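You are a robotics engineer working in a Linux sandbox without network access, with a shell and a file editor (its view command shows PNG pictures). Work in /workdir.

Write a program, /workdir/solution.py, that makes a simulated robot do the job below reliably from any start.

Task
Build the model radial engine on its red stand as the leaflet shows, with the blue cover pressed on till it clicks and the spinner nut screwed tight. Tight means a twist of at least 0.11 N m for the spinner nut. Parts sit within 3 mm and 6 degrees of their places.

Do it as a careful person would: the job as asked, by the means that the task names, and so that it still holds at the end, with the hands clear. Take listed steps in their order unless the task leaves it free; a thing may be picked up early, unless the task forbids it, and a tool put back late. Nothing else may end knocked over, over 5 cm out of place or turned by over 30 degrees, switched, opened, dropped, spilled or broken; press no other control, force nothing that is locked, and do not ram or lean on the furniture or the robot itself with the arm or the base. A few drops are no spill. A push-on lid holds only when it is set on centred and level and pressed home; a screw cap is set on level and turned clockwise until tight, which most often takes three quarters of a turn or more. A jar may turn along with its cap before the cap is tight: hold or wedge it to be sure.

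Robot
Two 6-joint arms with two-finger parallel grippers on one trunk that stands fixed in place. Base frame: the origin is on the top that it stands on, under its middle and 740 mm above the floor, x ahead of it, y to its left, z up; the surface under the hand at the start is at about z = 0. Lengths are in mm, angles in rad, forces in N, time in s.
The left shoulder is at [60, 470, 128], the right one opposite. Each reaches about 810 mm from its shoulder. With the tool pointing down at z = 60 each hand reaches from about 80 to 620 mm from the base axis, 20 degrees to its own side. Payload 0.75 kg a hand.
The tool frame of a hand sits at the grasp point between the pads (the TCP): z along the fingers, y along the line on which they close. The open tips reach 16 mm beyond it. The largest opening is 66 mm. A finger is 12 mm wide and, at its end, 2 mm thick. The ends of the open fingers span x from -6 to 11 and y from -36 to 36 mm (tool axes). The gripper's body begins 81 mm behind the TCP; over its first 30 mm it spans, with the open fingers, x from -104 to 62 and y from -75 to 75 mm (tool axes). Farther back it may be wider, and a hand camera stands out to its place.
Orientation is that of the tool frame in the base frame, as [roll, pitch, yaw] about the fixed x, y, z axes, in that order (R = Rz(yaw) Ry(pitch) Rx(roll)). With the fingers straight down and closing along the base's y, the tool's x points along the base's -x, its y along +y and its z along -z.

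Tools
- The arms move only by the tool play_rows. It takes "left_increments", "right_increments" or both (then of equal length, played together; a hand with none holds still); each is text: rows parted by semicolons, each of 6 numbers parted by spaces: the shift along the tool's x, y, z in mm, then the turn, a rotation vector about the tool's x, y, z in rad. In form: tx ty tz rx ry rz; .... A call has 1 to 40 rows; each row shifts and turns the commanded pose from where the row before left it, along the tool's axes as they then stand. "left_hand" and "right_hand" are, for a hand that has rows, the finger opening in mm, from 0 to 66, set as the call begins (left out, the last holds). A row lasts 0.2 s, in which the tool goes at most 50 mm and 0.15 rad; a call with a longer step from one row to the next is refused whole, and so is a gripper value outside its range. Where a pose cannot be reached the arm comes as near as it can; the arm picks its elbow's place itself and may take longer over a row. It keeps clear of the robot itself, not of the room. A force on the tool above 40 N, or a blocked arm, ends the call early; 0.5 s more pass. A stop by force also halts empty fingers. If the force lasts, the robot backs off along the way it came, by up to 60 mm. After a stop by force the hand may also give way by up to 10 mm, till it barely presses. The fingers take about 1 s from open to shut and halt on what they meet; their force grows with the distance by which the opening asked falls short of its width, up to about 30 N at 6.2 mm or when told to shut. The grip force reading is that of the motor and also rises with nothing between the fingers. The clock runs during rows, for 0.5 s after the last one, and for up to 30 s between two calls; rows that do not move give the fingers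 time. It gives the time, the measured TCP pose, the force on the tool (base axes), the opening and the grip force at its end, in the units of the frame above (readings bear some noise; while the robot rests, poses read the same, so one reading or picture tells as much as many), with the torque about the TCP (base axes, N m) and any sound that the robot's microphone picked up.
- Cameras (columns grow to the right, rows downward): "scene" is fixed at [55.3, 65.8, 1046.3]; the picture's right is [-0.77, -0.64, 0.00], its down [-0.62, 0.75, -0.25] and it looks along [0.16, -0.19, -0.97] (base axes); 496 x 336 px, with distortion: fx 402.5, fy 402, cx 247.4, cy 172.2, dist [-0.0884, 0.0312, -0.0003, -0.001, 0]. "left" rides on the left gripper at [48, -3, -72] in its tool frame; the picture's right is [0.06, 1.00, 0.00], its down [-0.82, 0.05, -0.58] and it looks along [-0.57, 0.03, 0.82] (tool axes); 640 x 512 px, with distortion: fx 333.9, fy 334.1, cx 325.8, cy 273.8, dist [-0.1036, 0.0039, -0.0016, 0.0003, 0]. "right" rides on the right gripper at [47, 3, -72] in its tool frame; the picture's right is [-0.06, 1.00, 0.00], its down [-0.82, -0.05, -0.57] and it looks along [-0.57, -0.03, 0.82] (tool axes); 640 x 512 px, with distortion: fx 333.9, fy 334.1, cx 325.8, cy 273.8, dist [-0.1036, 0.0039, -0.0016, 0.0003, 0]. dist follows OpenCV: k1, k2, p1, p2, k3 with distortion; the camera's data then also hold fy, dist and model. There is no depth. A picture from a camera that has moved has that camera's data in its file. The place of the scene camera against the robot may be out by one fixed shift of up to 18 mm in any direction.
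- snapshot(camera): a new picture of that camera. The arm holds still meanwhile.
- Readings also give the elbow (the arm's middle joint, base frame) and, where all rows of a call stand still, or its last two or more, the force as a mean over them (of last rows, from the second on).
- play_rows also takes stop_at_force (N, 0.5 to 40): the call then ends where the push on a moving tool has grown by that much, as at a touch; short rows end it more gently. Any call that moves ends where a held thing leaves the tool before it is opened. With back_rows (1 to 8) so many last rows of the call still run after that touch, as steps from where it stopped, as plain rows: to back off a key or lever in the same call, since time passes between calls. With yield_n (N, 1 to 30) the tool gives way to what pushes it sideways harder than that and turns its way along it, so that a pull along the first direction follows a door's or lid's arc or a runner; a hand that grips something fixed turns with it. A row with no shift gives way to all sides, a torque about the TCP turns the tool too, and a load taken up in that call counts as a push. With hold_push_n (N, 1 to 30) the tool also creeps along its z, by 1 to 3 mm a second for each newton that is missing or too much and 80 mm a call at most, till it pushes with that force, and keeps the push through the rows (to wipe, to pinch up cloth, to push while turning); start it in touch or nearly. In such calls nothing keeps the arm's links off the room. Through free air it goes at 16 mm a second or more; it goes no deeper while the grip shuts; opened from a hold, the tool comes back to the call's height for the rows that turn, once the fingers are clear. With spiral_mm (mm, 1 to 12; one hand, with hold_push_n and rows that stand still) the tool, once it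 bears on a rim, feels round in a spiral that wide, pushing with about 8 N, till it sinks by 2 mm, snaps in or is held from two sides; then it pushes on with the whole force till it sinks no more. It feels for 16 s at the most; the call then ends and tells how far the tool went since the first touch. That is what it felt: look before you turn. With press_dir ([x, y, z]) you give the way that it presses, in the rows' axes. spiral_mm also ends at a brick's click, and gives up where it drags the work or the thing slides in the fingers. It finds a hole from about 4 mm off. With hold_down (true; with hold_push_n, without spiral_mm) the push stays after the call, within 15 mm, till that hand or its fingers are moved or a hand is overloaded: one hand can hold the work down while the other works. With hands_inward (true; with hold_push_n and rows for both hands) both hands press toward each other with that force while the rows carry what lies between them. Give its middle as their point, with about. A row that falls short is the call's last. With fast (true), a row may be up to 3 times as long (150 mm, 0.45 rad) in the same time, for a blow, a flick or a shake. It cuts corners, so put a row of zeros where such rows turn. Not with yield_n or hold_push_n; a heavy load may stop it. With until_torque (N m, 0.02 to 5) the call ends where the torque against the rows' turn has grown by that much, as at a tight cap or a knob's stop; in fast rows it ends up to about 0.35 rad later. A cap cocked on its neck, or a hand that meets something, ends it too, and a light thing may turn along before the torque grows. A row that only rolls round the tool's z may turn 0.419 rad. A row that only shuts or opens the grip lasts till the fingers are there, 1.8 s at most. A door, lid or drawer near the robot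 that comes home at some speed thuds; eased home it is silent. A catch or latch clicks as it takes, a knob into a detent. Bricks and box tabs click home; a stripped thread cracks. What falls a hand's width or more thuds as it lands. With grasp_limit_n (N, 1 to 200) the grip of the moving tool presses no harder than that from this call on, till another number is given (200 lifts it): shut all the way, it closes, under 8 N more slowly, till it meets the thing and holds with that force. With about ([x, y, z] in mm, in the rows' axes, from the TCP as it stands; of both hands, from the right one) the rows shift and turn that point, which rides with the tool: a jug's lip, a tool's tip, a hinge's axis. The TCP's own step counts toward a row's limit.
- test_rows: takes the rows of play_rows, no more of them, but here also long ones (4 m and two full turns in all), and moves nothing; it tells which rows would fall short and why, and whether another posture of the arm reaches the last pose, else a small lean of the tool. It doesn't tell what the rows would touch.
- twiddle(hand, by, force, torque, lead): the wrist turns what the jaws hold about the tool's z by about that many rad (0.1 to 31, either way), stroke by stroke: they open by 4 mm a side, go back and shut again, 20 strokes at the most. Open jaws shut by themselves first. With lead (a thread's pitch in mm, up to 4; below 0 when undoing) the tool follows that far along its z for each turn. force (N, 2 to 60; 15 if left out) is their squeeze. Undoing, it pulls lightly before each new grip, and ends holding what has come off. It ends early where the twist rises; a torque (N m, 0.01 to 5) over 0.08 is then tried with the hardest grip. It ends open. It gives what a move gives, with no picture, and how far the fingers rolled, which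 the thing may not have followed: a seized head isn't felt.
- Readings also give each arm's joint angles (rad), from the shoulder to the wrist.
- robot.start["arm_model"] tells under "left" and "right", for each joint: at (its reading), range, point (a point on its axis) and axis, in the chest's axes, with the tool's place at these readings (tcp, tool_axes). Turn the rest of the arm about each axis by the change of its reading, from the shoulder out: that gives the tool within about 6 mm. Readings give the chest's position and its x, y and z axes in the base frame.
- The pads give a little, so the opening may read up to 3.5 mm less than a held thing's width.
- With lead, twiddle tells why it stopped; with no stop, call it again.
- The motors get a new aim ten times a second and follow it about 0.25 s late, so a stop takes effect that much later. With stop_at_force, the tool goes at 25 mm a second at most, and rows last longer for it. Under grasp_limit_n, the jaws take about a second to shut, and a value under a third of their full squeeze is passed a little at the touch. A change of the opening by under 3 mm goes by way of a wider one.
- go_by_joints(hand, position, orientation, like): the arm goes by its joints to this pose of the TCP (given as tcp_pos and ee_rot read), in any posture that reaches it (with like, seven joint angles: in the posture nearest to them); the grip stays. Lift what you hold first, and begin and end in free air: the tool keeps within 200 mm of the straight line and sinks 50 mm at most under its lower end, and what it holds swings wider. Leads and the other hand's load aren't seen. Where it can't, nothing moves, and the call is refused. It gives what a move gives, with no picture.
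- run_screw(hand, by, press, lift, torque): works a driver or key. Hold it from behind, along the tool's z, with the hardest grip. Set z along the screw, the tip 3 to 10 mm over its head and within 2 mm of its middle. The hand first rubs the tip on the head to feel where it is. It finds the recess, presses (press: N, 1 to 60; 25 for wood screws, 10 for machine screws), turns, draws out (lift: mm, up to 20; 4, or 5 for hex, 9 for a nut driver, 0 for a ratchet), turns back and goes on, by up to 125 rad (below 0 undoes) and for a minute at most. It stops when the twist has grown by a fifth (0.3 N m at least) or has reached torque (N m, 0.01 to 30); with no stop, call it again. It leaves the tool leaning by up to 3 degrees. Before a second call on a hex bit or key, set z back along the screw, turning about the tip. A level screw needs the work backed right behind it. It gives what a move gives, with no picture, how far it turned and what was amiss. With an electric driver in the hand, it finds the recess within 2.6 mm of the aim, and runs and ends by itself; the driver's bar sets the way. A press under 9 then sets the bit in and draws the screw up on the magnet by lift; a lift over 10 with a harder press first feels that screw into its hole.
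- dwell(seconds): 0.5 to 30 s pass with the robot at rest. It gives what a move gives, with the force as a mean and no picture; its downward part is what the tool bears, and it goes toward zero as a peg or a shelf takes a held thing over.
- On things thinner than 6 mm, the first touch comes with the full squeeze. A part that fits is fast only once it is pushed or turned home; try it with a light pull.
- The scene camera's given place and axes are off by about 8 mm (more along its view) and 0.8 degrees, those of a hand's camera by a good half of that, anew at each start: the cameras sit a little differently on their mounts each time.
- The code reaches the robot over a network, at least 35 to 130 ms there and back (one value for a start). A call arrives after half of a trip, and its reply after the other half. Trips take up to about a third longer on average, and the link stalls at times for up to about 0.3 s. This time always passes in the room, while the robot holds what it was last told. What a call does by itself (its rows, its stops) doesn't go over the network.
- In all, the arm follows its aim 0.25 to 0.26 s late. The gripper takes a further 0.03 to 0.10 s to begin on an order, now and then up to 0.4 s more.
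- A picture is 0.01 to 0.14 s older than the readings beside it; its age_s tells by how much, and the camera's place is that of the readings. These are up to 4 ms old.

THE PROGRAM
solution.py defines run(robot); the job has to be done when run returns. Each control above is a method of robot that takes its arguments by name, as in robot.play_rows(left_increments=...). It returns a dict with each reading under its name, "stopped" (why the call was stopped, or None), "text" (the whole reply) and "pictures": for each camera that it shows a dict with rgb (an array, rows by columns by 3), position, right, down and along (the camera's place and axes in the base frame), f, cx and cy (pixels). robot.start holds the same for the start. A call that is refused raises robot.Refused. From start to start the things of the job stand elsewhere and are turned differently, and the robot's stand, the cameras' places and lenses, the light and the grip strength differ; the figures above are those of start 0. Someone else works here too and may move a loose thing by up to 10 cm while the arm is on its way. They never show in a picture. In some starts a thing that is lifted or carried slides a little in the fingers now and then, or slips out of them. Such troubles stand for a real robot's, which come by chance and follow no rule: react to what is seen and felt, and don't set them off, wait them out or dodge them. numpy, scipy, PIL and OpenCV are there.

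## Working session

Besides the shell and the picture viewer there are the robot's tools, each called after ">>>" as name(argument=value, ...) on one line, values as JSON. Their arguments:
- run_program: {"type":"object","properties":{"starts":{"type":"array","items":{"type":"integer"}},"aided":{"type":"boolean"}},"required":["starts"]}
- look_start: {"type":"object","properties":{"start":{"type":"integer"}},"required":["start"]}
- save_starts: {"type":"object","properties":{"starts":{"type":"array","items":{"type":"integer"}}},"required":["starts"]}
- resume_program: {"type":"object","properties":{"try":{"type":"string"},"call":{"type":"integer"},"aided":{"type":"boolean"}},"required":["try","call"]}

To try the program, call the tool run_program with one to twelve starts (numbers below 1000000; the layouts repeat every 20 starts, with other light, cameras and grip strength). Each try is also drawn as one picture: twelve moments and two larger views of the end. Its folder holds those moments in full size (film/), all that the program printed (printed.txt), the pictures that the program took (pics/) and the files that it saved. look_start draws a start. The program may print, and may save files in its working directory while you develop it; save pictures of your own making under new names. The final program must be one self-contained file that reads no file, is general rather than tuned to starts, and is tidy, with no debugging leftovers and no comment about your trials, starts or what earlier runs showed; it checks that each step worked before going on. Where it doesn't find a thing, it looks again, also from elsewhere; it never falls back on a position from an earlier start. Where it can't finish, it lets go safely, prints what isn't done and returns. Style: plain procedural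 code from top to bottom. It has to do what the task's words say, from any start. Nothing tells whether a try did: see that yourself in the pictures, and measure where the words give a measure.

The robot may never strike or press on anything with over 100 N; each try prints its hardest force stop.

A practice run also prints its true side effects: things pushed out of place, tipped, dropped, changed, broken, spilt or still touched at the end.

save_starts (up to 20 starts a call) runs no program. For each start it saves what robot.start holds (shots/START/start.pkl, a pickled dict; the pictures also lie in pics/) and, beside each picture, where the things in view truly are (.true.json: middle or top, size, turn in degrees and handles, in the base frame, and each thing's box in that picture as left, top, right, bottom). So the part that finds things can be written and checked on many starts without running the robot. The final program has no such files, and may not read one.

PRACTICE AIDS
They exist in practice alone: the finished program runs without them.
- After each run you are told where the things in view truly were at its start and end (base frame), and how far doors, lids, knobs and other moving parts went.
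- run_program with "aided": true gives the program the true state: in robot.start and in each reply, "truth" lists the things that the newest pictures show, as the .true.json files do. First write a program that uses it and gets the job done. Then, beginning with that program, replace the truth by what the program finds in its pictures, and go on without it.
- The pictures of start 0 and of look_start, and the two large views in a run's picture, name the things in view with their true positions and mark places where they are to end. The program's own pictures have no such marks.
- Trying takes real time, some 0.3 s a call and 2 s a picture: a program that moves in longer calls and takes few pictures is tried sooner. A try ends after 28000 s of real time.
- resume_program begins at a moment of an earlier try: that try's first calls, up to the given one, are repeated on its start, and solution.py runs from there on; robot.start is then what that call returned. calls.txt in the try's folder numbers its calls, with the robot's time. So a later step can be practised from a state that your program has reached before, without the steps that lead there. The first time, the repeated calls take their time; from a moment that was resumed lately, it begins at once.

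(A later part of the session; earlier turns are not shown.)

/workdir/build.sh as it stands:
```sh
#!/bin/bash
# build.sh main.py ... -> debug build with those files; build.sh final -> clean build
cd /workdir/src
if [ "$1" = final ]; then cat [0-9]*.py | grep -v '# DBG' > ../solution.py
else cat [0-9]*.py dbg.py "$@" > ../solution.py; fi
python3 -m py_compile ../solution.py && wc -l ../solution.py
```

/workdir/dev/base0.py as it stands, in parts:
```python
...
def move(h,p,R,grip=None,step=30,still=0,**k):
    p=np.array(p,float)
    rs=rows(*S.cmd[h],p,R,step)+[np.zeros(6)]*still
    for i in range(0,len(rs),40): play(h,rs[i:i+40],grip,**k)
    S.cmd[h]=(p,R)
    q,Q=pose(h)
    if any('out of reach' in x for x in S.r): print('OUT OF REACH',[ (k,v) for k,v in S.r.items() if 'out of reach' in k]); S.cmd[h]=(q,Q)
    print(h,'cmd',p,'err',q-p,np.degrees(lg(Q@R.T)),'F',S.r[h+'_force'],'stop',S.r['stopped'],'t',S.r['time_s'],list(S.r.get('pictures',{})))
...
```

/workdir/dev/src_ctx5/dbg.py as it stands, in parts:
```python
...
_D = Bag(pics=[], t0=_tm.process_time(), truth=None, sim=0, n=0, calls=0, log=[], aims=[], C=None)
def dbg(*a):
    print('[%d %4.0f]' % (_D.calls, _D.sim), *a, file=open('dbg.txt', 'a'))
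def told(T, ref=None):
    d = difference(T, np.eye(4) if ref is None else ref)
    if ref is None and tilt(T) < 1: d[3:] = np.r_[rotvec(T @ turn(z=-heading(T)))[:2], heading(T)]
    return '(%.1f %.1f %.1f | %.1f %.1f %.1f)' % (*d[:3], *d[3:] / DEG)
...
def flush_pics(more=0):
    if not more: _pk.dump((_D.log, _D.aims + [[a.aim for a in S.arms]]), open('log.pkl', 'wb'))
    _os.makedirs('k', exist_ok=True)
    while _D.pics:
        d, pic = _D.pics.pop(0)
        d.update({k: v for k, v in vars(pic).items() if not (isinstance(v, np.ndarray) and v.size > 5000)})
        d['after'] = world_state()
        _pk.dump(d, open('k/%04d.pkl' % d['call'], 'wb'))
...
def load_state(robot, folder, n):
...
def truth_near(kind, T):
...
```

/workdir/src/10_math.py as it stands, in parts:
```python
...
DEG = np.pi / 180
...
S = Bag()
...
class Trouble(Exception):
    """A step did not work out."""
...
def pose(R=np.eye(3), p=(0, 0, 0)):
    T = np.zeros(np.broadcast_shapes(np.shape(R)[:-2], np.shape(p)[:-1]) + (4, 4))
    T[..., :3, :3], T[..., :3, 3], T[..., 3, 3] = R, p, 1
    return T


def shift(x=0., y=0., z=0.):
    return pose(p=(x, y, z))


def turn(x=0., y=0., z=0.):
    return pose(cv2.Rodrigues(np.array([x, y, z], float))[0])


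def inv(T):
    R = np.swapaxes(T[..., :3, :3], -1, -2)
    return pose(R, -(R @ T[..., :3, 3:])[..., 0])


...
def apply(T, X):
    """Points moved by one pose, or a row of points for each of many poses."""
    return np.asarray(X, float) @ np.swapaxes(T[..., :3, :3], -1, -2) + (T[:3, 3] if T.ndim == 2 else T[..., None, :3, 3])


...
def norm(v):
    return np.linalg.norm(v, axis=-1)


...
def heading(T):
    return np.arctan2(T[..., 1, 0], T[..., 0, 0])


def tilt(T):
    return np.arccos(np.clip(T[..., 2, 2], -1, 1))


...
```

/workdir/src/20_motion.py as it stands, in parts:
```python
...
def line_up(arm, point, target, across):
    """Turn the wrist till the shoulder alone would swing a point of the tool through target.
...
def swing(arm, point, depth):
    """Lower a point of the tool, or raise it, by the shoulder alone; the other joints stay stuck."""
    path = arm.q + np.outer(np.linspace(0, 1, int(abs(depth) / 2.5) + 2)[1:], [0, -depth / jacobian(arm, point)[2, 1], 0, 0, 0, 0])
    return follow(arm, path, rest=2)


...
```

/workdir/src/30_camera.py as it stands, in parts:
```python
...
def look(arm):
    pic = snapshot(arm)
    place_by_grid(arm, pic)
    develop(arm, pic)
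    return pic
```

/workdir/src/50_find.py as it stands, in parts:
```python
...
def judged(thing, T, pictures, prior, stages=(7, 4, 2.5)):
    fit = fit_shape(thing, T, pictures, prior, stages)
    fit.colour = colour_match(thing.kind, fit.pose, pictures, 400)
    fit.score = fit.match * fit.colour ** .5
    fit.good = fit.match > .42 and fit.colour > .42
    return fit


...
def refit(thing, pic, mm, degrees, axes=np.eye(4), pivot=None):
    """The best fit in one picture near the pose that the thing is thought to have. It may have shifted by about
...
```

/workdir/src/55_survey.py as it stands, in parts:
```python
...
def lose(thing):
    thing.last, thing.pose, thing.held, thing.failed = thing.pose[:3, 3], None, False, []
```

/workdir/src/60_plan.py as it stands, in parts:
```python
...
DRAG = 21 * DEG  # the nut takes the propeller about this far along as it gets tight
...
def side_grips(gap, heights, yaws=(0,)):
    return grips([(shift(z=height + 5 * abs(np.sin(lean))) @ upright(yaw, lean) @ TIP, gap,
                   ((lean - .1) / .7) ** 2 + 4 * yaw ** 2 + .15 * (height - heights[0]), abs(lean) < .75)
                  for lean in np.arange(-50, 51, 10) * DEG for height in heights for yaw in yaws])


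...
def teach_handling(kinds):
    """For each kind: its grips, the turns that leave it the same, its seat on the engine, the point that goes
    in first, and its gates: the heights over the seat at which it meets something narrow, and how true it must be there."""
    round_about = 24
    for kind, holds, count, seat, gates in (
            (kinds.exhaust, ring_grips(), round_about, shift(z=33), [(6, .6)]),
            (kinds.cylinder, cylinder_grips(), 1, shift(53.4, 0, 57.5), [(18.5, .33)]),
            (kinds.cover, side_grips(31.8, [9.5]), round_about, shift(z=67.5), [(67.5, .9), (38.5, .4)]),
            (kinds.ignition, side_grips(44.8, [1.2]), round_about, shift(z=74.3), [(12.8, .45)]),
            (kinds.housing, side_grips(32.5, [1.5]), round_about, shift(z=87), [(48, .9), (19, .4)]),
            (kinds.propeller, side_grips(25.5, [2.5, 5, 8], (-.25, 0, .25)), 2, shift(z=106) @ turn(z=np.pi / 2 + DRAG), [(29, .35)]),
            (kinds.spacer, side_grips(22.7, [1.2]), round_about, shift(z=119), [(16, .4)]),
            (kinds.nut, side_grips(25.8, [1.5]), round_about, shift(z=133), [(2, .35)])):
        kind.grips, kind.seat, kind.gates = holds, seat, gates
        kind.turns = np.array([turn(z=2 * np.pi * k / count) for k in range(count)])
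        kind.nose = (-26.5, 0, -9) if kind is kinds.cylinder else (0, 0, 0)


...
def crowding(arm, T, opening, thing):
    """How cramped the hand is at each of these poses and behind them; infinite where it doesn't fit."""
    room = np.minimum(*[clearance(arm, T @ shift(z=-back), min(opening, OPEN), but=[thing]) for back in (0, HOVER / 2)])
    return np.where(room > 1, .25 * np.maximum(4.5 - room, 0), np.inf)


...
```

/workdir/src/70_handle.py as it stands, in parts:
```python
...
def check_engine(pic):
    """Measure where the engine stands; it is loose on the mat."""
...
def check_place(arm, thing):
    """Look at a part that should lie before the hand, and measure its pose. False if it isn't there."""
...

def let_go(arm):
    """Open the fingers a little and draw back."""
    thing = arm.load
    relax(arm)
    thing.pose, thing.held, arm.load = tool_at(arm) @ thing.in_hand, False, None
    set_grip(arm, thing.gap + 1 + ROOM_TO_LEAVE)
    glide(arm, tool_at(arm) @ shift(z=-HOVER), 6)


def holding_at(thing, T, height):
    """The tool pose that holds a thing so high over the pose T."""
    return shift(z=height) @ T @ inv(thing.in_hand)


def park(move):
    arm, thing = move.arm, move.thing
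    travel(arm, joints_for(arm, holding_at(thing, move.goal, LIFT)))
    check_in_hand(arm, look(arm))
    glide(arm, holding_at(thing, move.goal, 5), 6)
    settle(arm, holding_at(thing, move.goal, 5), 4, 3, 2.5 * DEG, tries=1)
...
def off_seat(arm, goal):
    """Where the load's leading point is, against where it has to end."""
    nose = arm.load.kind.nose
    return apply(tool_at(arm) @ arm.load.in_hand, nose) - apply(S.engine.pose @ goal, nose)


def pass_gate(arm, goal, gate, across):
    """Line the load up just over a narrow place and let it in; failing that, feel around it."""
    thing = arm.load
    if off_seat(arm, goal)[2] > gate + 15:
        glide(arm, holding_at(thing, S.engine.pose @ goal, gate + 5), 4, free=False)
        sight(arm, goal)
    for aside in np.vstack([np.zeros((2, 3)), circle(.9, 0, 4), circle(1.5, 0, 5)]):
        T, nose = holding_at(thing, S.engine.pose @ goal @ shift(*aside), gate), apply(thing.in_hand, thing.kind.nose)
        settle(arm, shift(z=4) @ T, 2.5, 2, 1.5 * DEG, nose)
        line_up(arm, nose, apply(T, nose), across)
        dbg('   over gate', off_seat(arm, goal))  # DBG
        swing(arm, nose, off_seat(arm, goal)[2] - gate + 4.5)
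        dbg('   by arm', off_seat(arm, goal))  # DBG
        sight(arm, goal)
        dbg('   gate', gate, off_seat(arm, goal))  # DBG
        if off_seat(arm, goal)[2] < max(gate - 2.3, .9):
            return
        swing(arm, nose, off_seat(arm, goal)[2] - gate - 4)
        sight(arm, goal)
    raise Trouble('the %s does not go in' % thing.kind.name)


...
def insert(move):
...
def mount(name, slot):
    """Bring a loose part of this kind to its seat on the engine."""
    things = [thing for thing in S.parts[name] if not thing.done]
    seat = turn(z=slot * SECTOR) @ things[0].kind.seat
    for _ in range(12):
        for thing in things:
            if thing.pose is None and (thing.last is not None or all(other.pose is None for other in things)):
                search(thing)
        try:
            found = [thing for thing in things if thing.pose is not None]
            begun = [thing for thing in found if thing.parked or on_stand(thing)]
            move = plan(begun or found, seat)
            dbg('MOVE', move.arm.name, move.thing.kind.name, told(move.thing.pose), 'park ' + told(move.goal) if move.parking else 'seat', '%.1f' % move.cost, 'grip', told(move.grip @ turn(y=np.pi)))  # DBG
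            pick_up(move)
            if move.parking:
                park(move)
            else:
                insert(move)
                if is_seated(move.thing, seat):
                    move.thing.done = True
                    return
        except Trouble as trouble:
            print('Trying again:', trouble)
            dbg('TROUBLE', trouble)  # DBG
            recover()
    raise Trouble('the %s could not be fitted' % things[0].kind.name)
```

```bash
cd /workdir/src; cat 75_nut.py 80_start.py 90_run.py dbg.py; cat ../dev/kk.py
```

```text
# ---------------------------------------------------------------- tightening

NUT_HOME = 127.
NUT_OPENING, STROKE = 37., 2.7
TIGHT, WRIST_DRAG = .11, .05  # N m
GRIP_POINT = np.array([0, 0, 13.])


def nearer_arm():
    return min(S.arms, key=lambda arm: norm((arm.shoulder - arm.stand - S.engine.pose[:3, 3])[:2]))


def round_shaft(arm, height, roll):
    """The tool pose with the fingertips round the shaft at this height: upright, or leaning as little as the arm needs."""
    x, y = S.engine.pose[:2, 3]
    axis = np.cross(UP, unit((arm.shoulder - arm.stand - [x, y, 0]) * [1, 1, 0]))
    for lean in np.arange(0, 20, .25) * DEG:
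        q = joints_for(arm, shift(x, y, height) @ turn(*axis * lean) @ upright() @ shift(z=-FINGERTIP[2]))
        if q[2] > .52:
            break
    return tool_at(arm, np.r_[q[:5], roll])


def roll_to(arm, angle):
    """Turn the last joint alone."""
    last = np.linspace(arm.aim[5], angle, int(abs(angle - arm.aim[5]) / .41) + 2)[1:]
    if not play(arm, [np.r_[arm.aim[:5], a] for a in last], rest=1):
        raise Trouble('the wrist was stopped while turning')


def centre_on_nut(arm, height, roll):
    roll_to(arm, roll)
    T = round_shaft(arm, height, roll)
    settle(arm, T, 2.5, 1.2, 1 * DEG, GRIP_POINT)
    line_up(arm, GRIP_POINT, apply(T, GRIP_POINT), .45)
    dbg('   centred', difference(tool_at(arm), T) / [1, 1, 1, DEG, DEG, DEG])  # DBG


def nut_height(arm):
    """The height of the nut's underside, from a picture."""
    nut, pic = S.parts['nut'][0], look(arm)
    check_engine(pic)
    nut.pose = S.engine.pose @ shift(z=(inv(S.engine.pose) @ nut.pose)[2, 3])
    fit = refit(nut, pic, (.4, .4, 3), (1, 1, 1))
    dbg('   nut', told(inv(S.engine.pose) @ fit.pose), '%.2f %.2f' % (fit.match, fit.colour), truth_near(nut.kind, fit.pose))  # DBG
    if not fit.good:
        raise Trouble('the nut is not on the shaft')
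    nut.pose = fit.pose
    return (inv(S.engine.pose) @ nut.pose)[2, 3]


def spin_down(arm):
    """Run the nut down with a grip so light that it slips once the nut is home."""
    height = nut_height(arm)
    for stroke in range(18):
        centre_on_nut(arm, height + 1.5, -STROKE)
        set_grip(arm, 0, 3, grasp_limit_n=6)
        roll_to(arm, STROKE)
        set_grip(arm, NUT_OPENING, 2)
        if height < NUT_HOME + .1 and stroke >= 8:
            if nut_height(arm) < NUT_HOME + 1.2:
                return
        height = max(height - .8, NUT_HOME)
    raise Trouble('the nut does not run down its thread')


def wrench(arm):
    """Twist the nut with the full grip, pressing so that the stand stays. Gives the twist that the wrist has felt."""
    centre_on_nut(arm, NUT_HOME + 2, 0)
    set_grip(arm, 0, 4, grasp_limit_n=200)
    bear_down(arm, 5, GRIP_POINT)
    twists = []
    for step in (.15, .1, .06, .05, .04, .04, .04):
        roll_to(arm, arm.aim[5] + step)
        twists.append(arm.twist)
        dbg('   twist', arm.twist, tool_at(arm)[:3, 3], arm.width, arm.squeeze, 'lag', (arm.q - arm.aim) * 1e3)  # DBG
    relax(arm)
    set_grip(arm, NUT_OPENING, 2)
    return np.median(twists[2:]) - WRIST_DRAG


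def tighten():
    arm = nearer_arm()
    take_turn(arm)
    travel(arm, joints_for(arm, round_shaft(arm, SHAFT_TOP + HOVER, 0)), NUT_OPENING)
    height = nut_height(arm)
    glide(arm, round_shaft(arm, height + 22, 0), 6)
    centre_on_nut(arm, height + 22, 0)
    glide(arm, round_shaft(arm, height + 2, 0), 4)
    spin_down(arm)
    save_state('wrench')  # DBG
    tight = any(wrench(arm) > TIGHT + .02 for _ in range(4))
    glide(arm, round_shaft(arm, SHAFT_TOP + HOVER, arm.q[5]), 6)
    if nut_height(arm) > NUT_HOME + 1.5 or not tight:
        raise Trouble('the nut does not get tight')


def propeller_off(arm):
    """By what angle the propeller stands off its line in the leaflet, from a picture."""
    propeller, pic = S.parts['propeller'][0], look(arm)
    check_engine(pic)
    fit = refit(propeller, pic, (.6, .6, 1), (1, 1, 10))
    dbg('   propeller', told(inv(S.engine.pose) @ fit.pose), '%.2f %.2f' % (fit.match, fit.colour), truth_near(propeller.kind, fit.pose))  # DBG
    if not fit.good:
        raise Trouble('the propeller does not show on the shaft')
    propeller.pose = fit.pose
    return wrap(heading(fit.pose) - heading(S.engine.pose) - np.pi / 2, np.pi)


def straighten():
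    """Push the propeller's nearer blade round to its line with the side of an open finger."""
    arm, propeller = nearer_arm(), S.parts['propeller'][0]
    propeller.pose = propeller.pose @ turn(z=-DRAG)

    def astride(angle, aside, height):
        return S.engine.pose @ turn(z=angle + arm.side * np.pi / 2) @ shift(90, aside, height) @ upright(np.pi) @ TIP

    for _ in range(4):
        travel(arm, joints_for(arm, astride(0, 0, 170)), OPEN)
        off = propeller_off(arm)
        if abs(off) < 2.5 * DEG:
            return
        glide(arm, astride(off, 0, 135), 7)
        glide(arm, astride(off, 0, 106), 5)
        glide(arm, astride(off, -21 * np.sign(off) * .8, 106), 4)
        glide(arm, astride(0, -21.5 * np.sign(off), 106), 2.5, rest=2)
        glide(arm, astride(0, 0, 106), 5)
        glide(arm, astride(0, 0, 170), 7)
    raise Trouble('the propeller does not stand as in the leaflet')


# ---------------------------------------------------------------- the job

def lens_of(picture):
    K = np.array([[picture['f'], 0, picture['cx']], [0, picture.get('fy', picture['f']), picture['cy']], [0, 0, 1]], float)
    return Bag(K=K, dist=np.array(picture.get('dist', np.zeros(5)), float), size=np.shape(picture['rgb'])[:2])


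def make_world():
    S.kinds = make_kinds()
    teach_handling(S.kinds)
    S.finger, S.body = make_hand()
    S.engine = Bag(kind=S.kinds.crankcase, pose=np.eye(4), held=False)
    S.parts = {name: [Bag(kind=kind, pose=None, last=None, held=False, done=False, loose=False, parked=0, failed=[])
                      for _ in range(7 if name == 'cylinder' else 1)]
               for name, kind in vars(S.kinds).items() if hasattr(kind, 'seat')}
    S.things = [S.engine] + sum(S.parts.values(), [])


def set_up(robot):
    S.robot, S.arms, S.clicks = robot, [], 0
    make_world()
    for name, side in (('left', 1), ('right', -1)):
        picture = robot.start['pictures'][name]
        arm = Bag(name=name, side=side, shoulder=SHOULDER * [1, side, 1], drift=np.zeros(6), band=np.zeros((2, 6)),
                  sightings=[], tips=None, aim_known=False, grip=OPEN, load=None, lens=lens_of(picture),
                  given_mount=inv(read_pose(robot.start, name)) @ camera_pose(picture))
        set_model(arm, MODEL_GUESS)
        arm.home = inverse(arm, shift(250, 410 * side, 260) @ upright(-.3 * side))
        S.arms.append(arm)
    take_readings(robot.start)
    for arm in S.arms:
        arm.aim = arm.q
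        steer(arm, arm.home)


STEPS = ([('exhaust', 0)] + [('cylinder', slot) for slot in (0, 1, 6, 2, 5, 3, 4)]
         + [(name, 0) for name in ('cover', 'ignition', 'housing', 'propeller', 'spacer', 'nut')])


def build():
    for name, slot in STEPS[sum(getattr(thing, 'done', 0) for thing in S.things):]:
        save_state('%s %d' % (name, slot))  # DBG
        mount(name, slot)
    save_state('tighten')  # DBG
    tighten()
    save_state('straighten')  # DBG
    straighten()


def run(robot):
    set_up(robot)
    try:
        take_stock()
        build()
    except Trouble as trouble:
        print('Not done:', trouble)
        dbg('GIVEN UP', trouble)  # DBG
        recover()
    for arm in S.arms:
        travel(arm, arm.home, OPEN)
    dbg('END', 'cpu %.0f' % (_tm.process_time() - _D.t0))  # DBG
    flush_pics()  # DBG


import pickle as _pk, time as _tm, os as _os
np.set_printoptions(precision=2, suppress=True, linewidth=200)
_D = Bag(pics=[], t0=_tm.process_time(), truth=None, sim=0, n=0, calls=0, log=[], aims=[], C=None)
def dbg(*a):
    print('[%d %4.0f]' % (_D.calls, _D.sim), *a, file=open('dbg.txt', 'a'))
def told(T, ref=None):
    d = difference(T, np.eye(4) if ref is None else ref)
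    if ref is None and tilt(T) < 1: d[3:] = np.r_[rotvec(T @ turn(z=-heading(T)))[:2], heading(T)]
    return '(%.1f %.1f %.1f | %.1f %.1f %.1f)' % (*d[:3], *d[3:] / DEG)
def keep(arm, pic):
    _D.n += 1
    flush_pics(1)
    png = cv2.imencode('.jpg', pic.rgb[:, :, ::-1], [cv2.IMWRITE_JPEG_QUALITY, 97, cv2.IMWRITE_JPEG_SAMPLING_FACTOR, cv2.IMWRITE_JPEG_SAMPLING_FACTOR_444])[1]
    _D.pics.append((dict(n=_D.n, call=_D.calls, arm=arm.name, truth=_D.truth, stand=arm.stand.copy(), given=arm.given_mount, model=arm.model.copy(), tag=getattr(S, 'tag', ''),
                         png=png, before=world_state(), green=getattr(arm, 'green', None)), pic))
def world_state():
    return [{k: v for k, v in vars(t).items() if k != 'kind'} for t in S.things]
def flush_pics(more=0):
    if not more: _pk.dump((_D.log, _D.aims + [[a.aim for a in S.arms]]), open('log.pkl', 'wb'))
    _os.makedirs('k', exist_ok=True)
    while _D.pics:
        d, pic = _D.pics.pop(0)
        d.update({k: v for k, v in vars(pic).items() if not (isinstance(v, np.ndarray) and v.size > 5000)})
        d['after'] = world_state()
        _pk.dump(d, open('k/%04d.pkl' % d['call'], 'wb'))
def save_state(tag):
    _os.makedirs('st', exist_ok=True)
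    if not _os.path.exists('st/views.pkl'):
        _pk.dump([Bag(**{**vars(v), 'names': cv2.imencode('.png', v.names)[1]}) for v in S.views], open('st/views.pkl', 'wb'))
    _pk.dump(([{k: v for k, v in vars(a).items() if k != 'load'} for a in S.arms], world_state(), S.clicks, _D.C, tag), open('st/%04d.pkl' % _D.calls, 'wb'))
    dbg('STATE', tag, 'cpu %.0f' % (_tm.process_time() - _D.t0))
def load_state(robot, folder, n):
    S.robot, S.settles = robot, []
    make_world()
    arms, things, S.clicks, _D.C, tag = _pk.load(open('%s/st/%04d.pkl' % (folder, n), 'rb'))
    S.arms = [Bag(load=None, **a) for a in arms]
    for t, d in zip(S.things, things): vars(t).update(d)
    S.views = _pk.load(open(folder + '/st/views.pkl', 'rb'))
    for v in S.views: v.names = cv2.imdecode(v.names, 0)
    _D.calls = n
    return tag
_call = call
def call(control, **args):
    flush_pics(1)
    _D.aims.append([getattr(a, 'aim', np.zeros(6)).copy() for a in S.arms])
    r = _call(control, **args)
    _D.calls += 1; _D.sim = r.get('time_s', _D.sim); _D.truth = r.get('truth', _D.truth)
    for t in _D.truth or []:
        if t['name'] == 'engine project board' and _D.C is None: _D.C = np.r_[t['centre'][:2], 0] + [38, 0, 0]
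    for arm in S.arms:
        if arm.name + '_force' in r: _D.log.append((_D.calls, _D.sim, arm.name, control, getattr(S, 'tag', ''), arm.q.copy(), np.array(r[arm.name + '_force'] + r[arm.name + '_ft_torque']), arm.width, arm.squeeze))
    _D.last = r
    odd = {k: v for k, v in r.items() if not k.startswith(('left_', 'right_', 'chest', 'left joints', 'right joints')) and k not in ('stopped', 'text', 'time_s', 'truth', 'pictures', 'taken')}
    if odd or r['stopped']: dbg('   reply', control, r['stopped'], odd)
    return r
def truth_near(kind, T):
    if not _D.truth or _D.C is None: return ''
    c = apply(T, kind.middle)
    same = [(np.array(t['centre']) - _D.C, t['yaw'], t['tilt']) for t in _D.truth if t['name'] == kind.name]
    if not same: return 'T:unseen'
    p, yaw, tl = min(same, key=lambda s: norm(s[0] - c))
    eng = [t for t in _D.truth if t['name'] == 'crankcase']
    return 'T:%+.0f %+.0f %+.0f z%d y%d t%d' % (*(p - c), p[2], yaw, tl) + (' E%d %d %d' % (*(np.array(eng[0]['centre']) - _D.C)[:2], eng[0]['yaw'] + 90) if eng else '')
"""tools for the pictures kept by debug builds"""
import sys,glob,pickle,os
sys.path.insert(0,'/workdir/dev')
_src=''.join(open(f).read() for f in sorted(glob.glob('/workdir/src/[0-9]*.py')))
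exec(compile(_src,'src','exec'))
from mont import mont
np.set_printoptions(precision=2, suppress=True, linewidth=190)
QUIET=[False]
def dbg(*a):
    if not QUIET[0]: print(*a)
def keep(*a): pass
def truth_near(*a): return ''
def told(T, ref=None):
    d = difference(T, np.eye(4) if ref is None else ref)
    if ref is None and tilt(T) < 1: d[3:] = np.r_[rotvec(T @ turn(z=-heading(T)))[:2], heading(T)]
    return '(%.1f %.1f %.1f | %.1f %.1f %.1f)' % (*d[:3], *d[3:] / DEG)
def K(run,call=None):
    f=run if call is None else glob.glob('/workdir/runs/%s*/k/%04d.pkl'%(run,call))[0]
    d=pickle.load(open(f,'rb')); p=Bag(**d); p.rgb=cv2.imdecode(d['png'],1)[:,:,::-1].copy(); return p
def calls(run): return [int(os.path.basename(f)[:4]) for f in sorted(glob.glob('/workdir/runs/%s*/k/*.pkl'%run))]
def bgr(p,gamma=.75): return (255*(np.clip(p.rgb,0,255)/255)**gamma).astype('u1')[:,:,::-1].copy()
def zoom(p,X,half,s,lines=(),gamma=.75,flip=True,pts=(),uv=None):
    u,v=project(p,np.array(X,float)) if uv is None else uv; u0,v0=int(u-half),int(v-half)
    M=np.array([[s,0,-u0*s+(s-1)/2],[0,s,-v0*s+(s-1)/2]],float)
    im=cv2.warpAffine(bgr(p,gamma),M,(int(2*half*s),int(2*half*s)),flags=cv2.INTER_CUBIC)
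    return over(p,im,M,lines,pts,flip)
def over(p,im,M,lines,pts,flip):
    for L in lines:
        col=(0,255,255)
        if isinstance(L,tuple): L,col=L
        uv=project(p,np.array(L,float))@M[:,:2].T+M[:,2]
        cv2.polylines(im,[np.int32(np.clip(uv,-1e5,1e5)*16)],False,col,1,cv2.LINE_AA,4)
    for L in pts:
        col=(0,0,255)
        if isinstance(L,tuple): L,col=L
        L=np.array(L,float)
        for uv in (project(p,L) if L.shape[1]==3 else L)@M[:,:2].T+M[:,2]:
            cv2.circle(im,tuple(np.int32(np.clip(uv,-1e5,1e5)*16).tolist()),8,col,-1,cv2.LINE_AA,4)
    return im[::-1,::-1].copy() if flip else im
def full(p,lines=(),pts=(),gamma=.75,flip=True): return over(p,bgr(p,gamma),np.eye(3)[:2],lines,pts,flip)
def circ(c,r,z,n=64):
    a=np.linspace(0,2*np.pi,n+1); return np.c_[c[0]+r*np.cos(a),c[1]+r*np.sin(a),np.full(n+1,z)]
def plane(p,O,U,V,ur,vr,s,gamma=.7,step=5):
    us=np.arange(ur[0],ur[1],1/s); vs=np.arange(vr[1],vr[0],-1/s)
    X=np.array(O,float)+us[None,:,None]*np.array(U,float)+vs[:,None,None]*np.array(V,float)
    uv=project(p,X).astype('f4')
    im=cv2.remap(bgr(p,gamma),uv[...,0],uv[...,1],cv2.INTER_CUBIC)
    if step:
      for u in range(int(np.ceil(ur[0]/step))*step,int(ur[1])+1,step):
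        for v in range(int(np.ceil(vr[0]/step))*step,int(vr[1])+1,step):
            cv2.circle(im,(int(round((u-ur[0])*s)),int(round((vr[1]-v)*s))),1,(0,0,255),-1)
        cv2.putText(im,str(u),(int((u-ur[0])*s)-8,im.shape[0]-3),0,.35,(0,255,255),1)
      for v in range(int(np.ceil(vr[0]/step))*step,int(vr[1])+1,step): cv2.putText(im,str(v),(1,int((vr[1]-v)*s)+4),0,.35,(0,255,255),1)
    return im
if __name__=='__main__' and sys.argv[0].endswith('kk.py'):
    run=sys.argv[1]; cs=[int(c) for c in sys.argv[4:]] or calls(run)
    mont([full(K(run,c)) for c in cs],'/workdir/v/a.png',int(sys.argv[2]),float(sys.argv[3]),cs)
def old_pics():
    out={}
    for k,p in pickle.load(open('/workdir/dev/pics4.pkl','rb')).items():
        out[k]=Bag(rgb=np.float32(p['rgb']),K=p['K'],dist=p['D'],camera=pose(p['R'],p['c']),truth=p.get('truth'))
    return out
RUNS=sorted(os.path.basename(d) for d in glob.glob('/workdir/runs/01[01]_start*'))
def init():
    make_world()
def centre_of(run):
    n=int(run.split('start')[1])%20
    l=[l for l in open('/workdir/truth_all.txt') if 'crankcase' in l][n]
    return np.array([float(v) for v in l.split('[')[1].split(',')[:2]]+[0])
def kind_named(n): return ([k for k in vars(S.kinds).values() if k.name==n] or [None])[0]
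def truth_of(p,C):
    out=[]
    for t in p.truth:
        k=kind_named(t['name'])
        if k is None or k is S.kinds.crankcase: continue
        mid=(k.corners.min(0)+k.corners.max(0))/2
        out.append(Bag(kind=k,centre=np.array(t['centre'])-C,yaw=t['yaw']*DEG,tilt=t['tilt']*DEG,mid=mid,pose=shift(*(np.array(t['centre'])-C))@turn(z=t['yaw']*DEG)@shift(*-mid)))
    return out
def load(run,tag=None):
    out=[]
    for c in calls(run):
        d=pickle.load(open('/workdir/runs/%s/k/%04d.pkl'%(run,c),'rb'))
        if tag is None or d['tag'].startswith(tag):
            p=K(run,c); p.run=run
            p.hand=Bag(lens=Bag(K=p.K,dist=p.dist,size=(512,640)),mount=p.mount,name=p.arm)
            p.free=past_fingers(p.hand,p.width); out.append(p)
    return out
MATC=np.float32([62,95,76])
def prep(P):
    for arm in ('left','right'):
        m=[np.median(p.rgb[(p.green>0)&(p.free>0)],0) for p in P if p.arm==arm and p.tag=='survey' and ((p.green>0)&(p.free>0)).sum()>5000]
        for p in P:
            if p.arm==arm:
                p.mat=np.median(m,0); p.tones=cv2.GaussianBlur(p.rgb,(0,0),.6)*np.float32(MATC/p.mat); p.things=[]
    return P
def drawfit(p,thing,T,half=None,size=380,extra=()):
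    X,a=outline(thing.kind,apply(inv(T),p.camera[:3,3]),500); X=apply(T,X); sh=unobstructed(p,X,thing,S.things)
    c=apply(T,(thing.kind.corners.min(0)+thing.kind.corners.max(0))/2)
    half=half or int(min(thing.kind.radius,70)*1.25*334/norm(c-p.camera[:3,3]))
    u,v=project(p,c); s=size/2/half; M=np.array([[s,0,-(u-half)*s],[0,s,-(v-half)*s]])
    im=cv2.warpAffine(bgr(p,.65),M,(size,size),flags=cv2.INTER_CUBIC)
    for Y,col in [(X[sh],(0,255,255))]+list(extra):
      for uv in project(p,Y)@M[:,:2].T+M[:,2]: cv2.circle(im,tuple(np.int32(np.clip(uv,-1e4,1e4)*16).tolist()),9,col,-1,cv2.LINE_AA,4)
    return im[::-1,::-1].copy()
def close_sets(run):
    P=prep(load(run)); C=centre_of(run); out=[]
    for tag in dict.fromkeys(p.tag for p in P if p.tag.startswith('close')):
        ps=[p for p in P if p.tag==tag]; name=' '.join(tag.split()[1:-2]); xy=np.array(tag.split()[-2:],float)
        tr=[t for t in truth_of(ps[-1],C) if t.kind.name==name and norm(t.pose[:2,3]-xy)<6]
        if tr: out.append((tr[0],ps))
    return P,out
def restore(p,when='before'):
    """world and arm as they were at a kept picture; develops it"""
    if not hasattr(S,'kinds'): make_world()
    for t,d in zip(S.things,getattr(p,when)): vars(t).update({k:(v.copy() if isinstance(v,np.ndarray) else v) for k,v in d.items()})
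    side=1 if p.arm=='left' else -1
    arm=Bag(name=p.arm,side=side,shoulder=SHOULDER*[1,side,1],drift=np.zeros(6),given_mount=p.given,lens=Bag(K=p.K,dist=p.dist,size=(512,640)),green=p.green,q=p.q,width=p.width)
    set_model(arm,p.model); arm.drift=joints_for(arm,p.camera@inv(arm.mount))-p.q
    arm.load=([t for t in S.things if t.held] or [None])[0]
    p.free=past_fingers(arm,p.width); rgb=p.rgb; develop(arm,p); p.rgb=rgb
    S.arms=[arm]
    return arm
def true_off(p,kind,T,C):
    c=apply(T,kind.middle); same=[(np.array(t['centre'])-C,t['yaw'],t['tilt']) for t in p.truth if t['name']==kind.name]
    if not same: return None
    x,yaw,tl=min(same,key=lambda s:norm(s[0]-c)); return x-c,wrap(yaw-heading(T)/DEG,360),tl
def C_of(run):
    for c in calls(run)[:12]:
        for t in K(run,c).truth:
            if t['name']=='engine project board': return np.r_[t['centre'][:2],0]+[38,0,0]
```

```bash
cd /workdir; ls runs/017_start43/st; grep -v "in hand\|engine (" runs/017_start43/dbg.txt | tail -75 | cut -c1-190
```

```text
0045.pkl
0076.pkl
0109.pkl
0133.pkl
0162.pkl
0196.pkl
0224.pkl
0287.pkl
0340.pkl
0377.pkl
0417.pkl
0449.pkl
views.pkl
[314  490]    place finned cylinder (-140.2 -0.1 23.1 | 0.7 0.4 -150.1) moved (-0.2 0.2 0.5 | 1.2 1.2 -0.7) 0.60 0.89 T:-0 -0 -0 z25 y-150 t0 E0 0 0
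[316  494]    at grip [-0.12 -0.29  0.77]
[317  496]    shut 22.1 27.6
[331  511]    lined up 5 [-0.19  0.16]
[331  511]    over gate [ 0.09  0.54 21.75]
[332  513]    by arm [-0.17 -0.08 12.39]
[334  514]    gate 18.5 [-0.62  0.01 11.94]
[335  517]    down [-0.56 -0.    5.38]
[340  522]    place finned cylinder (-47.9 -23.1 60.2 | 0.8 -2.5 -154.3) moved (0.2 -0.2 -4.1 | 3.0 -3.4 0.3) 0.61 0.92 T:-0 +0 -0 z62 y-154 t3 E0 0 0
[340  522]    ON finned cylinder (0.1 -0.3 2.0 | 0.0 2.7 0.2)
[340  522] STATE cover 0 cpu 46
[340  522] MOVE right blue cover (-80.0 -136.3 17.5 | -0.0 -0.0 -5.6) seat 1.3 grip (5.8 0.0 25.6 | 0.0 10.0 0.0)
[343  529]    place blue cover (-80.0 -136.1 18.4 | -0.3 -0.0 90.6) moved (-0.0 0.2 0.9 | -0.3 -0.0 6.2) 0.57 0.96 T:-0 +0 -0 z28 y-90 t0 E0 0 0
[347  535]    at grip [-0.98 -0.55 -0.43]
[348  537]    shut 30.5 28.2
[359  553]    lined up 1 [ 0.07 -0.34]
[359  553]    over gate [-0.16 -0.35 69.77]
[360  554]    by arm [-0.51 -0.56 62.4 ]
[362  555]    gate 67.5 [-0.66 -0.7  62.11]
[366  560]    lined up 1 [-0.29 -0.36]
[366  560]    over gate [-0.4  -0.04 42.03]
[367  562]    by arm [-0.88 -0.33 34.03]
[369  563]    gate 38.5 [-0.32 -0.86 34.17]
[372  568]    reply play_rows None {'heard': 'snap'}
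[372  568]    down [-0.06 -1.26  0.59]
[377  574]    place blue cover (0.6 0.2 68.1 | 0.2 -0.4 -151.2) moved (1.0 0.7 -1.3 | 0.8 -0.8 -0.5) 0.59 0.89 T:-1 -0 -1 z77 y28 t0 E0 0 0
[377  574]    ON blue cover (-0.7 1.0 -0.6 | 0.1 0.4 -0.5)
[377  574] STATE ignition 0 cpu 50
[377  574] MOVE right ignition ring (-84.0 -232.1 17.4 | 0.0 -0.0 -0.2) seat 0.8 grip (5.8 0.0 17.3 | 0.0 10.0 0.0)
[380  582]    place ignition ring (-84.0 -232.4 18.1 | -0.6 0.7 76.3) moved (-0.0 -0.3 0.7 | -0.6 0.7 1.5) 0.62 1.00 T:-0 +0 +0 z23 y-90 t0 E0 0 0
[383  587]    at grip [ 0.07 -0.35 -0.51]
[384  588]    shut 43.5 28.0
[398  609]    lined up 2 [-0.29 -0.3 ]
[398  609]    over gate [-0.28  0.17 17.38]
[399  610]    by arm [ 0.2  -0.3  11.51]
[401  611]    gate 12.8 [ 0.76  0.48 12.21]
[408  618]    lined up 3 [ 0.13 -0.05]
[408  618]    over gate [ 0.22  0.18 18.01]
[409  620]    by arm [1.07 0.24 7.52]
[411  621]    gate 12.8 [ 0.74 -0.12  7.83]
[412  623]    down [0.85 0.67 1.32]
[417  628]    place ignition ring (0.6 0.6 73.9 | -0.6 1.3 -165.2) moved (0.2 -1.0 -3.3 | 0.8 -0.9 -1.3) 0.71 0.80 T:-1 +0 -1 z78 y28 t0 E0 0 0
[417  628]    ON ignition ring (-1.0 0.7 -1.3 | 0.3 -1.4 -1.1)
[417  628] STATE housing 0 cpu 54
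[417  628] MOVE right gear housing (-212.3 -203.2 0.0 | -0.0 0.0 11.9) seat 0.8 grip (5.8 0.0 17.6 | 0.0 10.0 0.0)
[420  635]    place gear housing (-212.5 -202.9 1.0 | 0.9 -0.0 101.7) moved (-0.1 0.3 1.0 | 0.9 -0.0 -0.3) 0.68 0.87 T:+0 +0 -1 z9 y51 t0 E0 0 0
[422  639]    at grip [-0.14 -0.74  0.65]
[423  640]    shut 30.8 28.0
[433  655]    lined up 1 [ 0.72 -0.1 ]
[433  655]    over gate [ 0.45 -0.55 53.41]
[434  657]    by arm [ 0.19 -0.55 40.96]
[436  658]    gate 48 [ 0.12 -0.41 41.62]
[440  662]    lined up 1 [0.2  0.24]
[440  662]    over gate [ 0.33  0.2  22.14]
[441  664]    by arm [-0.2  -0.86 13.52]
[443  665]    gate 19 [-0.21 -0.93 14.07]
[444  668]    down [-0.12 -1.14  1.8 ]
[449  673]    place gear housing (0.6 0.3 88.6 | -0.6 0.6 -165.4) moved (-0.5 1.1 -1.2 | 0.8 -0.6 0.1) 0.68 0.75 T:-1 -0 -2 z96 y144 t0 E0 0 0
[449  673]    ON gear housing (0.5 -0.0 0.7 | 0.6 -0.8 -0.2)
[449  673] STATE propeller 0 cpu 58
[449  673] MOVE left wooden propeller (-181.7 165.7 8.0 | 0.3 -39.5 88.9) seat 2.5 grip (0.3 0.1 25.2 | 2.5 -9.7 14.3)
[453  690]    place wooden propeller (-183.6 164.4 9.4 | -0.4 -36.6 89.0) moved (-1.9 -1.4 1.4 | -0.9 2.9 0.1) 0.54 0.86 T:+1 +1 -1 z13 y-91 t37 E0 0 0
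[455  694]    at grip [ 0.11 -0.79  0.22]
[456  696]    shut 24.6 28.2
[468  716]    lined up 3 [0.09 0.1 ]
[468  716]    over gate [-0.08 -0.09 33.02]
[469  718]    by arm [ 0.21  0.26 22.14]
[471  719]    gate 29 [ 0.12  1.6  22.49]
[473  723]    down [0.45 0.98 3.33]
[478  728]    place wooden propeller (-0.2 1.4 110.1 | 1.6 -0.4 -70.2) moved (-0.9 -0.4 0.2 | 1.3 -0.6 -1.2) 0.49 0.82 T:+1 -1 -3 z113 y110 t1 E0 0 0
[478  728]    ON wooden propeller (-0.8 -0.1 3.5 | 1.0 1.3 -1.5)
[478  728] MOVE left wooden propeller (-0.2 1.4 110.1 | 1.6 -0.4 -70.2) seat 0.3 grip (0.3 0.0 19.7 | 0.0 -10.0 0.0)
[481  732]    place wooden propeller (0.2 2.9 112.0 | 2.5 -1.2 -70.3) moved (0.6 1.4 2.0 | 0.8 -0.8 0.3) 0.51 0.79 T:+1 -3 -5 z113 y110 t1 E0 0 0
[484  737]    at grip [0.86 0.22 0.6 ]
[485  738]    shut 24.6 28.5
```

```bash
cd /workdir; for r in runs/017*; do grep "over gate\|by arm\| gate \|STATE" $r/dbg.txt | cut -c1-80 | sed 's/^\[[0-9 ]*\] *//' | awk '/STATE/{n=$2} /over gate/{o=$0} /by arm/{b=$0} /^gate/{print n, o, "|", b, "|", $0}' | sed 's/over gate//; s/by arm//; s/  */ /g'; echo; done
```

```text
exhaust [0.28 0.22 9.93] | [ 0.13 -0.58 2.05] | gate 6 [0.06 0.11 2.49]
cylinder [-0.04 -0.61 21.5 ] | [-0.35 0.27 13.19] | gate 18.5 [-0.4 0.03 13.24]
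cylinder [ 0.1 0.12 20.76] | [-0.15 0.33 16.09] | gate 18.5 [-0.48 0.02 15.75]
cylinder [-0.19 -0.26 22.34] | [-0.72 0.81 14.24] | gate 18.5 [-0.36 1.23 13.32]
cylinder [ 0.41 -0.43 22.59] | [-0.29 0.58 13.59] | gate 18.5 [-0.04 0.07 13.95]
cylinder [-0.22 -0.52 23.58] | [-0. 0.48 14.97] | gate 18.5 [ 0.02 0.48 14.49]
cylinder [ 0.32 0.19 23.13] | [ 0.06 0.17 16.52] | gate 18.5 [ 0.67 0.19 16.6 ]
cylinder [-0.27 -0.33 22.8 ] | [ 0.21 -0.18 16.56] | gate 18.5 [-0.02 0.08 15.08]
cylinder [ 0.09 0.54 21.75] | [-0.17 -0.08 12.39] | gate 18.5 [-0.62 0.01 11.94]
cover [-0.16 -0.35 69.77] | [-0.51 -0.56 62.4 ] | gate 67.5 [-0.66 -0.7 62.11]
cover [-0.4 -0.04 42.03] | [-0.88 -0.33 34.03] | gate 38.5 [-0.32 -0.86 34.17]
ignition [-0.28 0.17 17.38] | [ 0.2 -0.3 11.51] | gate 12.8 [ 0.76 0.48 12.21]
ignition [ 0.22 0.18 18.01] | [1.07 0.24 7.52] | gate 12.8 [ 0.74 -0.12 7.83]
housing [ 0.45 -0.55 53.41] | [ 0.19 -0.55 40.96] | gate 48 [ 0.12 -0.41 41.62]
housing [ 0.33 0.2 22.14] | [-0.2 -0.86 13.52] | gate 19 [-0.21 -0.93 14.07]
propeller [-0.08 -0.09 33.02] | [ 0.21 0.26 22.14] | gate 29 [ 0.12 1.6 22.49]

exhaust [ 0.63 0.62 10.42] | [-0.03 -0.46 1.5 ] | gate 6 [ 0.2 -0.87 1.23]
cylinder [ 0.14 -0.57 23.21] | [ 0.01 0.17 14.64] | gate 18.5 [-0.08 0.33 13.69]
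cylinder [ 0.52 -0.63 22.78] | [-0.08 0.25 11.48] | gate 18.5 [-0.23 -0.23 11.67]
cylinder [-0.01 -0.48 23.71] | [ 0.02 -0.41 15.02] | gate 18.5 [-0.59 -0.19 14.57]
cylinder [ 0.1 -0.68 23.47] | [-0.28 -0.19 16.9 ] | gate 18.5 [ 0.05 -0.49 16.94]
cylinder [ 0.61 -0.72 24.56] | [ 0.06 0.03 14.57] | gate 18.5 [ 0.27 -0.05 14.67]
cylinder [ 0.16 -0.07 21.74] | [ 0.09 0.01 15.66] | gate 18.5 [ 0.11 0.23 15.52]
cylinder [ 0.15 -0.6 21.32] | [-0.32 0.17 13.38] | gate 18.5 [ 0.06 -0. 13.18]
cylinder [ 0.55 -0.37 24.18] | [ 0.32 0.9 16.62] | gate 18.5 [-0.02 1.08 16.81]
cylinder [ 0.31 -0.25 21.76] | [ 0.07 0.46 15.92] | gate 18.5 [-0.3 0.94 16.72]
cylinder [-0.81 -0.59 22.42] | [-0.64 0.24 12.73] | gate 18.5 [-0.36 0.24 12.52]
cover [-0.39 0.13 70.37] | [-0.07 0.21 63.51] | gate 67.5 [-0.14 -0.06 63.19]
cover [ 0.85 -0.22 44.26] | [-0.36 -0.31 40.05] | gate 38.5 [-0.73 -0.2 39.62]
cover [ 0.12 0.19 42.84] | [-0.44 -0.47 39.86] | gate 38.5 [-0.8 -0.19 39.7 ]
cover [ 0.69 0.71 41.45] | [ 0.74 0.71 41.36] | gate 38.5 [ 0.56 0.2 41.02]
cover [-0.93 0.21 41.92] | [-1.56 0.14 33.24] | gate 38.5 [-0.53 0.62 31.48]
ignition [-0.2 -0.04 15.81] | [-0.95 -0.82 8.54] | gate 12.8 [-0.84 -1.13 8.32]
housing [-0.68 -0.85 51.09] | [-0.24 -0.79 43.42] | gate 48 [-0.12 -0.83 41.98]
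housing [ 0.05 0.02 23.12] | [-0.02 -0.09 16.08] | gate 19 [-0.02 -0.36 10.28]

exhaust [ 1.05 0.21 10.04] | [ 0.09 -0.53 1.52] | gate 6 [ 0.09 -0.63 1.27]
cylinder [ 0.27 0.12 23.92] | [-0.76 -0.33 16.76] | gate 18.5 [-1.04 -0.32 16.51]
cylinder [-0.14 -0.26 20.98] | [-1.44 -0.42 15.81] | gate 18.5 [-1.19 -0.33 15.37]
cylinder [ 0.02 -0.5 22.81] | [ 0.03 -0.13 17.32] | gate 18.5 [-0.01 -0.44 17.03]
cylinder [ 0.02 -0.29 22.6 ] | [-0.48 0.41 13.81] | gate 18.5 [-0.55 0.51 12.8 ]
cylinder [-0. 0.19 20.71] | [-0.52 -0.18 16.63] | gate 18.5 [-0.61 -0.14 15.71]
cylinder [-0.02 -0.05 22.22] | [-0.47 0.22 14.88] | gate 18.5 [-0.53 0.11 14.74]
cylinder [ 0.46 0.59 22.96] | [-0.07 -0.24 12.85] | gate 18.5 [-0.29 0.02 12.87]
cylinder [ 0.76 -0.13 25.01] | [ 0.47 0.81 17.32] | gate 18.5 [ 0.46 0.13 17.66]
cylinder [ 0.67 -0.59 24.1 ] | [ 1.32 -0.02 16.41] | gate 18.5 [ 0.77 -0.06 14.25]
cylinder [ 0.34 0.16 21.91] | [-0.22 -0.56 14.88] | gate 18.5 [ 0.06 -0.02 14.91]
cover [-0.22 -0.99 72.17] | [-0.44 -1.29 59.87] | gate 67.5 [-0.24 -1.58 60.38]
cover [ 0.08 -0.07 40.63] | [-0.12 -0.41 33.37] | gate 38.5 [-0.09 -0.49 33.15]
```

```bash
cd /workdir/src; cp -r /workdir/src /workdir/dev/src_ctx7; python3 - <<'E'
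import re
def sub(f,a,b,n=1):
    s=open(f).read(); assert s.count(a)>=1,(f,a); open(f,'w').write(s.replace(a,b) if n==0 else s.replace(a,b,n))
sub('60_plan.py',"shift(z=67.5), [(67.5, .9), (38.5, .4)]","shift(z=67.1), [(67.9, .9), (39.4, .35)]")
sub('60_plan.py',"side_grips(44.8, [1.2]), round_about, shift(z=74.3), [(12.8, .45)]","side_grips(44.8, [1.6]), round_about, shift(z=73.9), [(12.6, .45)]")
sub('60_plan.py',"shift(z=87), [(48, .9), (19, .4)]","shift(z=86.7), [(48.3, .9), (19.8, .35)]")
sub('60_plan.py',"shift(z=106) @ turn(z=np.pi / 2 + DRAG), [(29, .35)]","shift(z=106.8) @ turn(z=np.pi / 2 + DRAG), [(28.2, .35)]")
sub('60_plan.py',"side_grips(22.7, [1.2]), round_about, shift(z=119), [(16, .4)]","side_grips(22.7, [1.4]), round_about, shift(z=118.8), [(16.2, .4)]")
sub('60_plan.py',"np.where(room > 1, ","np.where(room > .6, ")
sub('50_find.py',"fit.good = fit.match > .42 and fit.colour > .42","fit.good = fit.match > (.33 if 'shiny' in thing.kind.paints else .42) and fit.colour > .42")
sub('70_handle.py',"""        line_up(arm, nose, apply(T, nose), across)
        dbg('   over gate', off_seat(arm, goal))  # DBG
        swing(arm, nose, off_seat(arm, goal)[2] - gate + 4.5)
        dbg('   by arm', off_seat(arm, goal))  # DBG
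""","""        line_up(arm, nose, apply(T, nose), across)
        dbg('   over gate', off_seat(arm, goal))  # DBG
        for _ in range(2):
            if off_seat(arm, goal)[2] > gate - 3.3:
                swing(arm, nose, off_seat(arm, goal)[2] - gate + 4.5)
                dbg('   by arm', off_seat(arm, goal))  # DBG
""")
sub('70_handle.py',"""    let_go(arm)
    if not check_place(arm, thing):
        lose(thing)
        raise Trouble('the %s did not stay on the engine' % thing.kind.name)
    dbg('   ON', thing.kind.name, told(inv(S.engine.pose @ goal) @ thing.pose))  # DBG


def is_seated(thing, seat):
    off = inv(S.engine.pose @ seat) @ thing.pose
    return norm(off[:2, 3]) < 3 and abs(off[2, 3]) < 2.8 and tilt(off) < 8 * DEG and not thing.loose
""","""    let_go(arm)
    check_seat(arm, thing, goal)


def check_seat(arm, thing, goal):
    \"\"\"Count a part as done if a picture shows it on its seat.\"\"\"
    pic = look(arm)
    check_engine(pic)
    left_at, thing.pose = thing.pose, S.engine.pose @ goal
    fit = refit(thing, pic, (.5, .5, 2.5), (3, 3, 4))
    off = inv(thing.pose) @ fit.pose
    dbg('   ON', thing.kind.name, told(off), '%.2f %.2f' % (fit.match, fit.colour), truth_near(thing.kind, fit.pose))  # DBG
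    thing.done = fit.good and norm(off[:2, 3]) < 3 and abs(off[2, 3]) < 2.8 and tilt(off) < 8 * DEG and not thing.loose
    if not thing.done:
        thing.pose = left_at
        if not check_place(arm, thing):
            lose(thing)
        raise Trouble('the %s is not on its seat' % thing.kind.name)
""")
sub('70_handle.py',"""            if move.parking:
                park(move)
            else:
                insert(move)
                if is_seated(move.thing, seat):
                    move.thing.done = True
                    return
""","""            if not move.parking:
                return insert(move)
            park(move)
""")
sub('dbg.py',"""    for t, d in zip(S.things, things): vars(t).update(d)
""","""    for t, d in zip(S.things, things):
        vars(t).update(d)
        if t.pose is not None: t.pose = pose(Rotation.from_matrix(t.pose[:3, :3]).as_matrix(), t.pose[:3, 3])
""")
E
cat ../dev/x5.py | head -30; grep -n "STATE" ../runs/017_start43/dbg.txt; grep -c . ../runs/017_start43/calls.txt; sed -n '447,452p' ../runs/017_start43/calls.txt | cut -c1-200
```

```text
def run(robot):
    set_up(robot)
    arm = S.arms[0]
    out = {}
    def rec(tag):
        out.setdefault(tag, []).append(np.r_[arm.q, arm.aim, _D.sim])
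    def gbj(aim):
        T = forward(arm, aim)
        like = np.insert(aim * [-arm.side, 1, 1, -arm.side, 1, -arm.side], 2, 0)
        call('go_by_joints', hand=arm.name, position=T[:3, 3].tolist(), like=like.tolist(), orientation=Rotation.from_matrix(T[:3, :3]).as_euler('xyz').tolist())
        arm.aim = aim
    q0 = inverse(arm, shift(373, 80, 170) @ upright(2.5, .15))
    renew_aim(arm, q0)
    base = arm.aim.copy()
    for i in range(12):
        gbj(base); rec('same')
    for i in range(24):
        gbj(base + np.array([0, 0, 0, 1, 1, 1]) * .002 * (6 - abs(i - 6) if i < 18 else i - 24)); rec('ramp')
    for i in range(16):
        gbj(base + np.array([0, 0, 0, 1, 1, 1]) * .015 * (-1) ** i); rec('wrist')
    for i in range(16):
        gbj(base + np.array([0, .006 * i, 0, 0, -.002 * i, 0])); rec('down')
    call('dwell', seconds=.5); rec('down')
    call('dwell', seconds=2); rec('down')
    call('dwell', seconds=5); rec('down')
    for i in range(16):
        play(arm, [arm.aim + np.array([0, 0, 0, 1, 1, 1]) * .015 * (-1) ** i * (2 if i else 1)], rest=1); rec('wrist rows')
    for i in range(16):
        play(arm, [arm.aim + np.array([0, .006, 0, 0, -.002, 0])], rest=1); rec('down rows')
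46:[45   76] STATE exhaust 0 cpu 11
67:[76  137] STATE cylinder 0 cpu 14
85:[109  186] STATE cylinder 1 cpu 18
103:[133  221] STATE cylinder 6 cpu 22
122:[162  261] STATE cylinder 2 cpu 26
140:[196  309] STATE cylinder 5 cpu 30
158:[224  354] STATE cylinder 3 cpu 33
191:[287  442] STATE cylinder 4 cpu 40
217:[340  522] STATE cover 0 cpu 46
244:[377  574] STATE ignition 0 cpu 50
272:[417  628] STATE housing 0 cpu 54
298:[449  673] STATE propeller 0 cpu 58
489
447 672.2 s play_rows
448 673.2 s dwell
449 673.3 s snapshot
450 681.4 s play_rows
451 689.2 s play_rows
452 690.3 s dwell
```

```bash
cd /workdir/src; python3 - <<'E'
def sub(f,a,b,n=1):
    s=open(f).read(); assert s.count(a)>=1,(f,a); open(f,'w').write(s.replace(a,b) if n==0 else s.replace(a,b,n))
sub('90_run.py',"""    dbg('END', 'cpu %.0f' % (_tm.process_time() - _D.t0))  # DBG
    flush_pics()  # DBG
""","")
open('dbg.py','a').write('''_run = run
def run(robot):
    try: _run(robot)
    finally:
        dbg('END', 'cpu %.0f' % (_tm.process_time() - _D.t0)); flush_pics()
def resume_from(folder, n, then=None):
    global set_up, take_stock
    def set_up(robot):
        dbg('RESUMED', load_state(robot, '/workdir/runs/' + folder, n))
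        if then: then()
    def take_stock(): pass
''')
open('../dev/xr.py','w').write('''
def snap():
    S.engine.pose = shift(*S.engine.pose[:3, 3]) @ turn(z=heading(S.engine.pose))
    for name in ('cover', 'ignition', 'housing'):
        t = S.parts[name][0]; t.pose = S.engine.pose @ t.kind.seat
resume_from('017_start43', 449, snap)
''')
E
cd ..; ./build.sh ../dev/xr.py
```

```text
2045 ../solution.py
```

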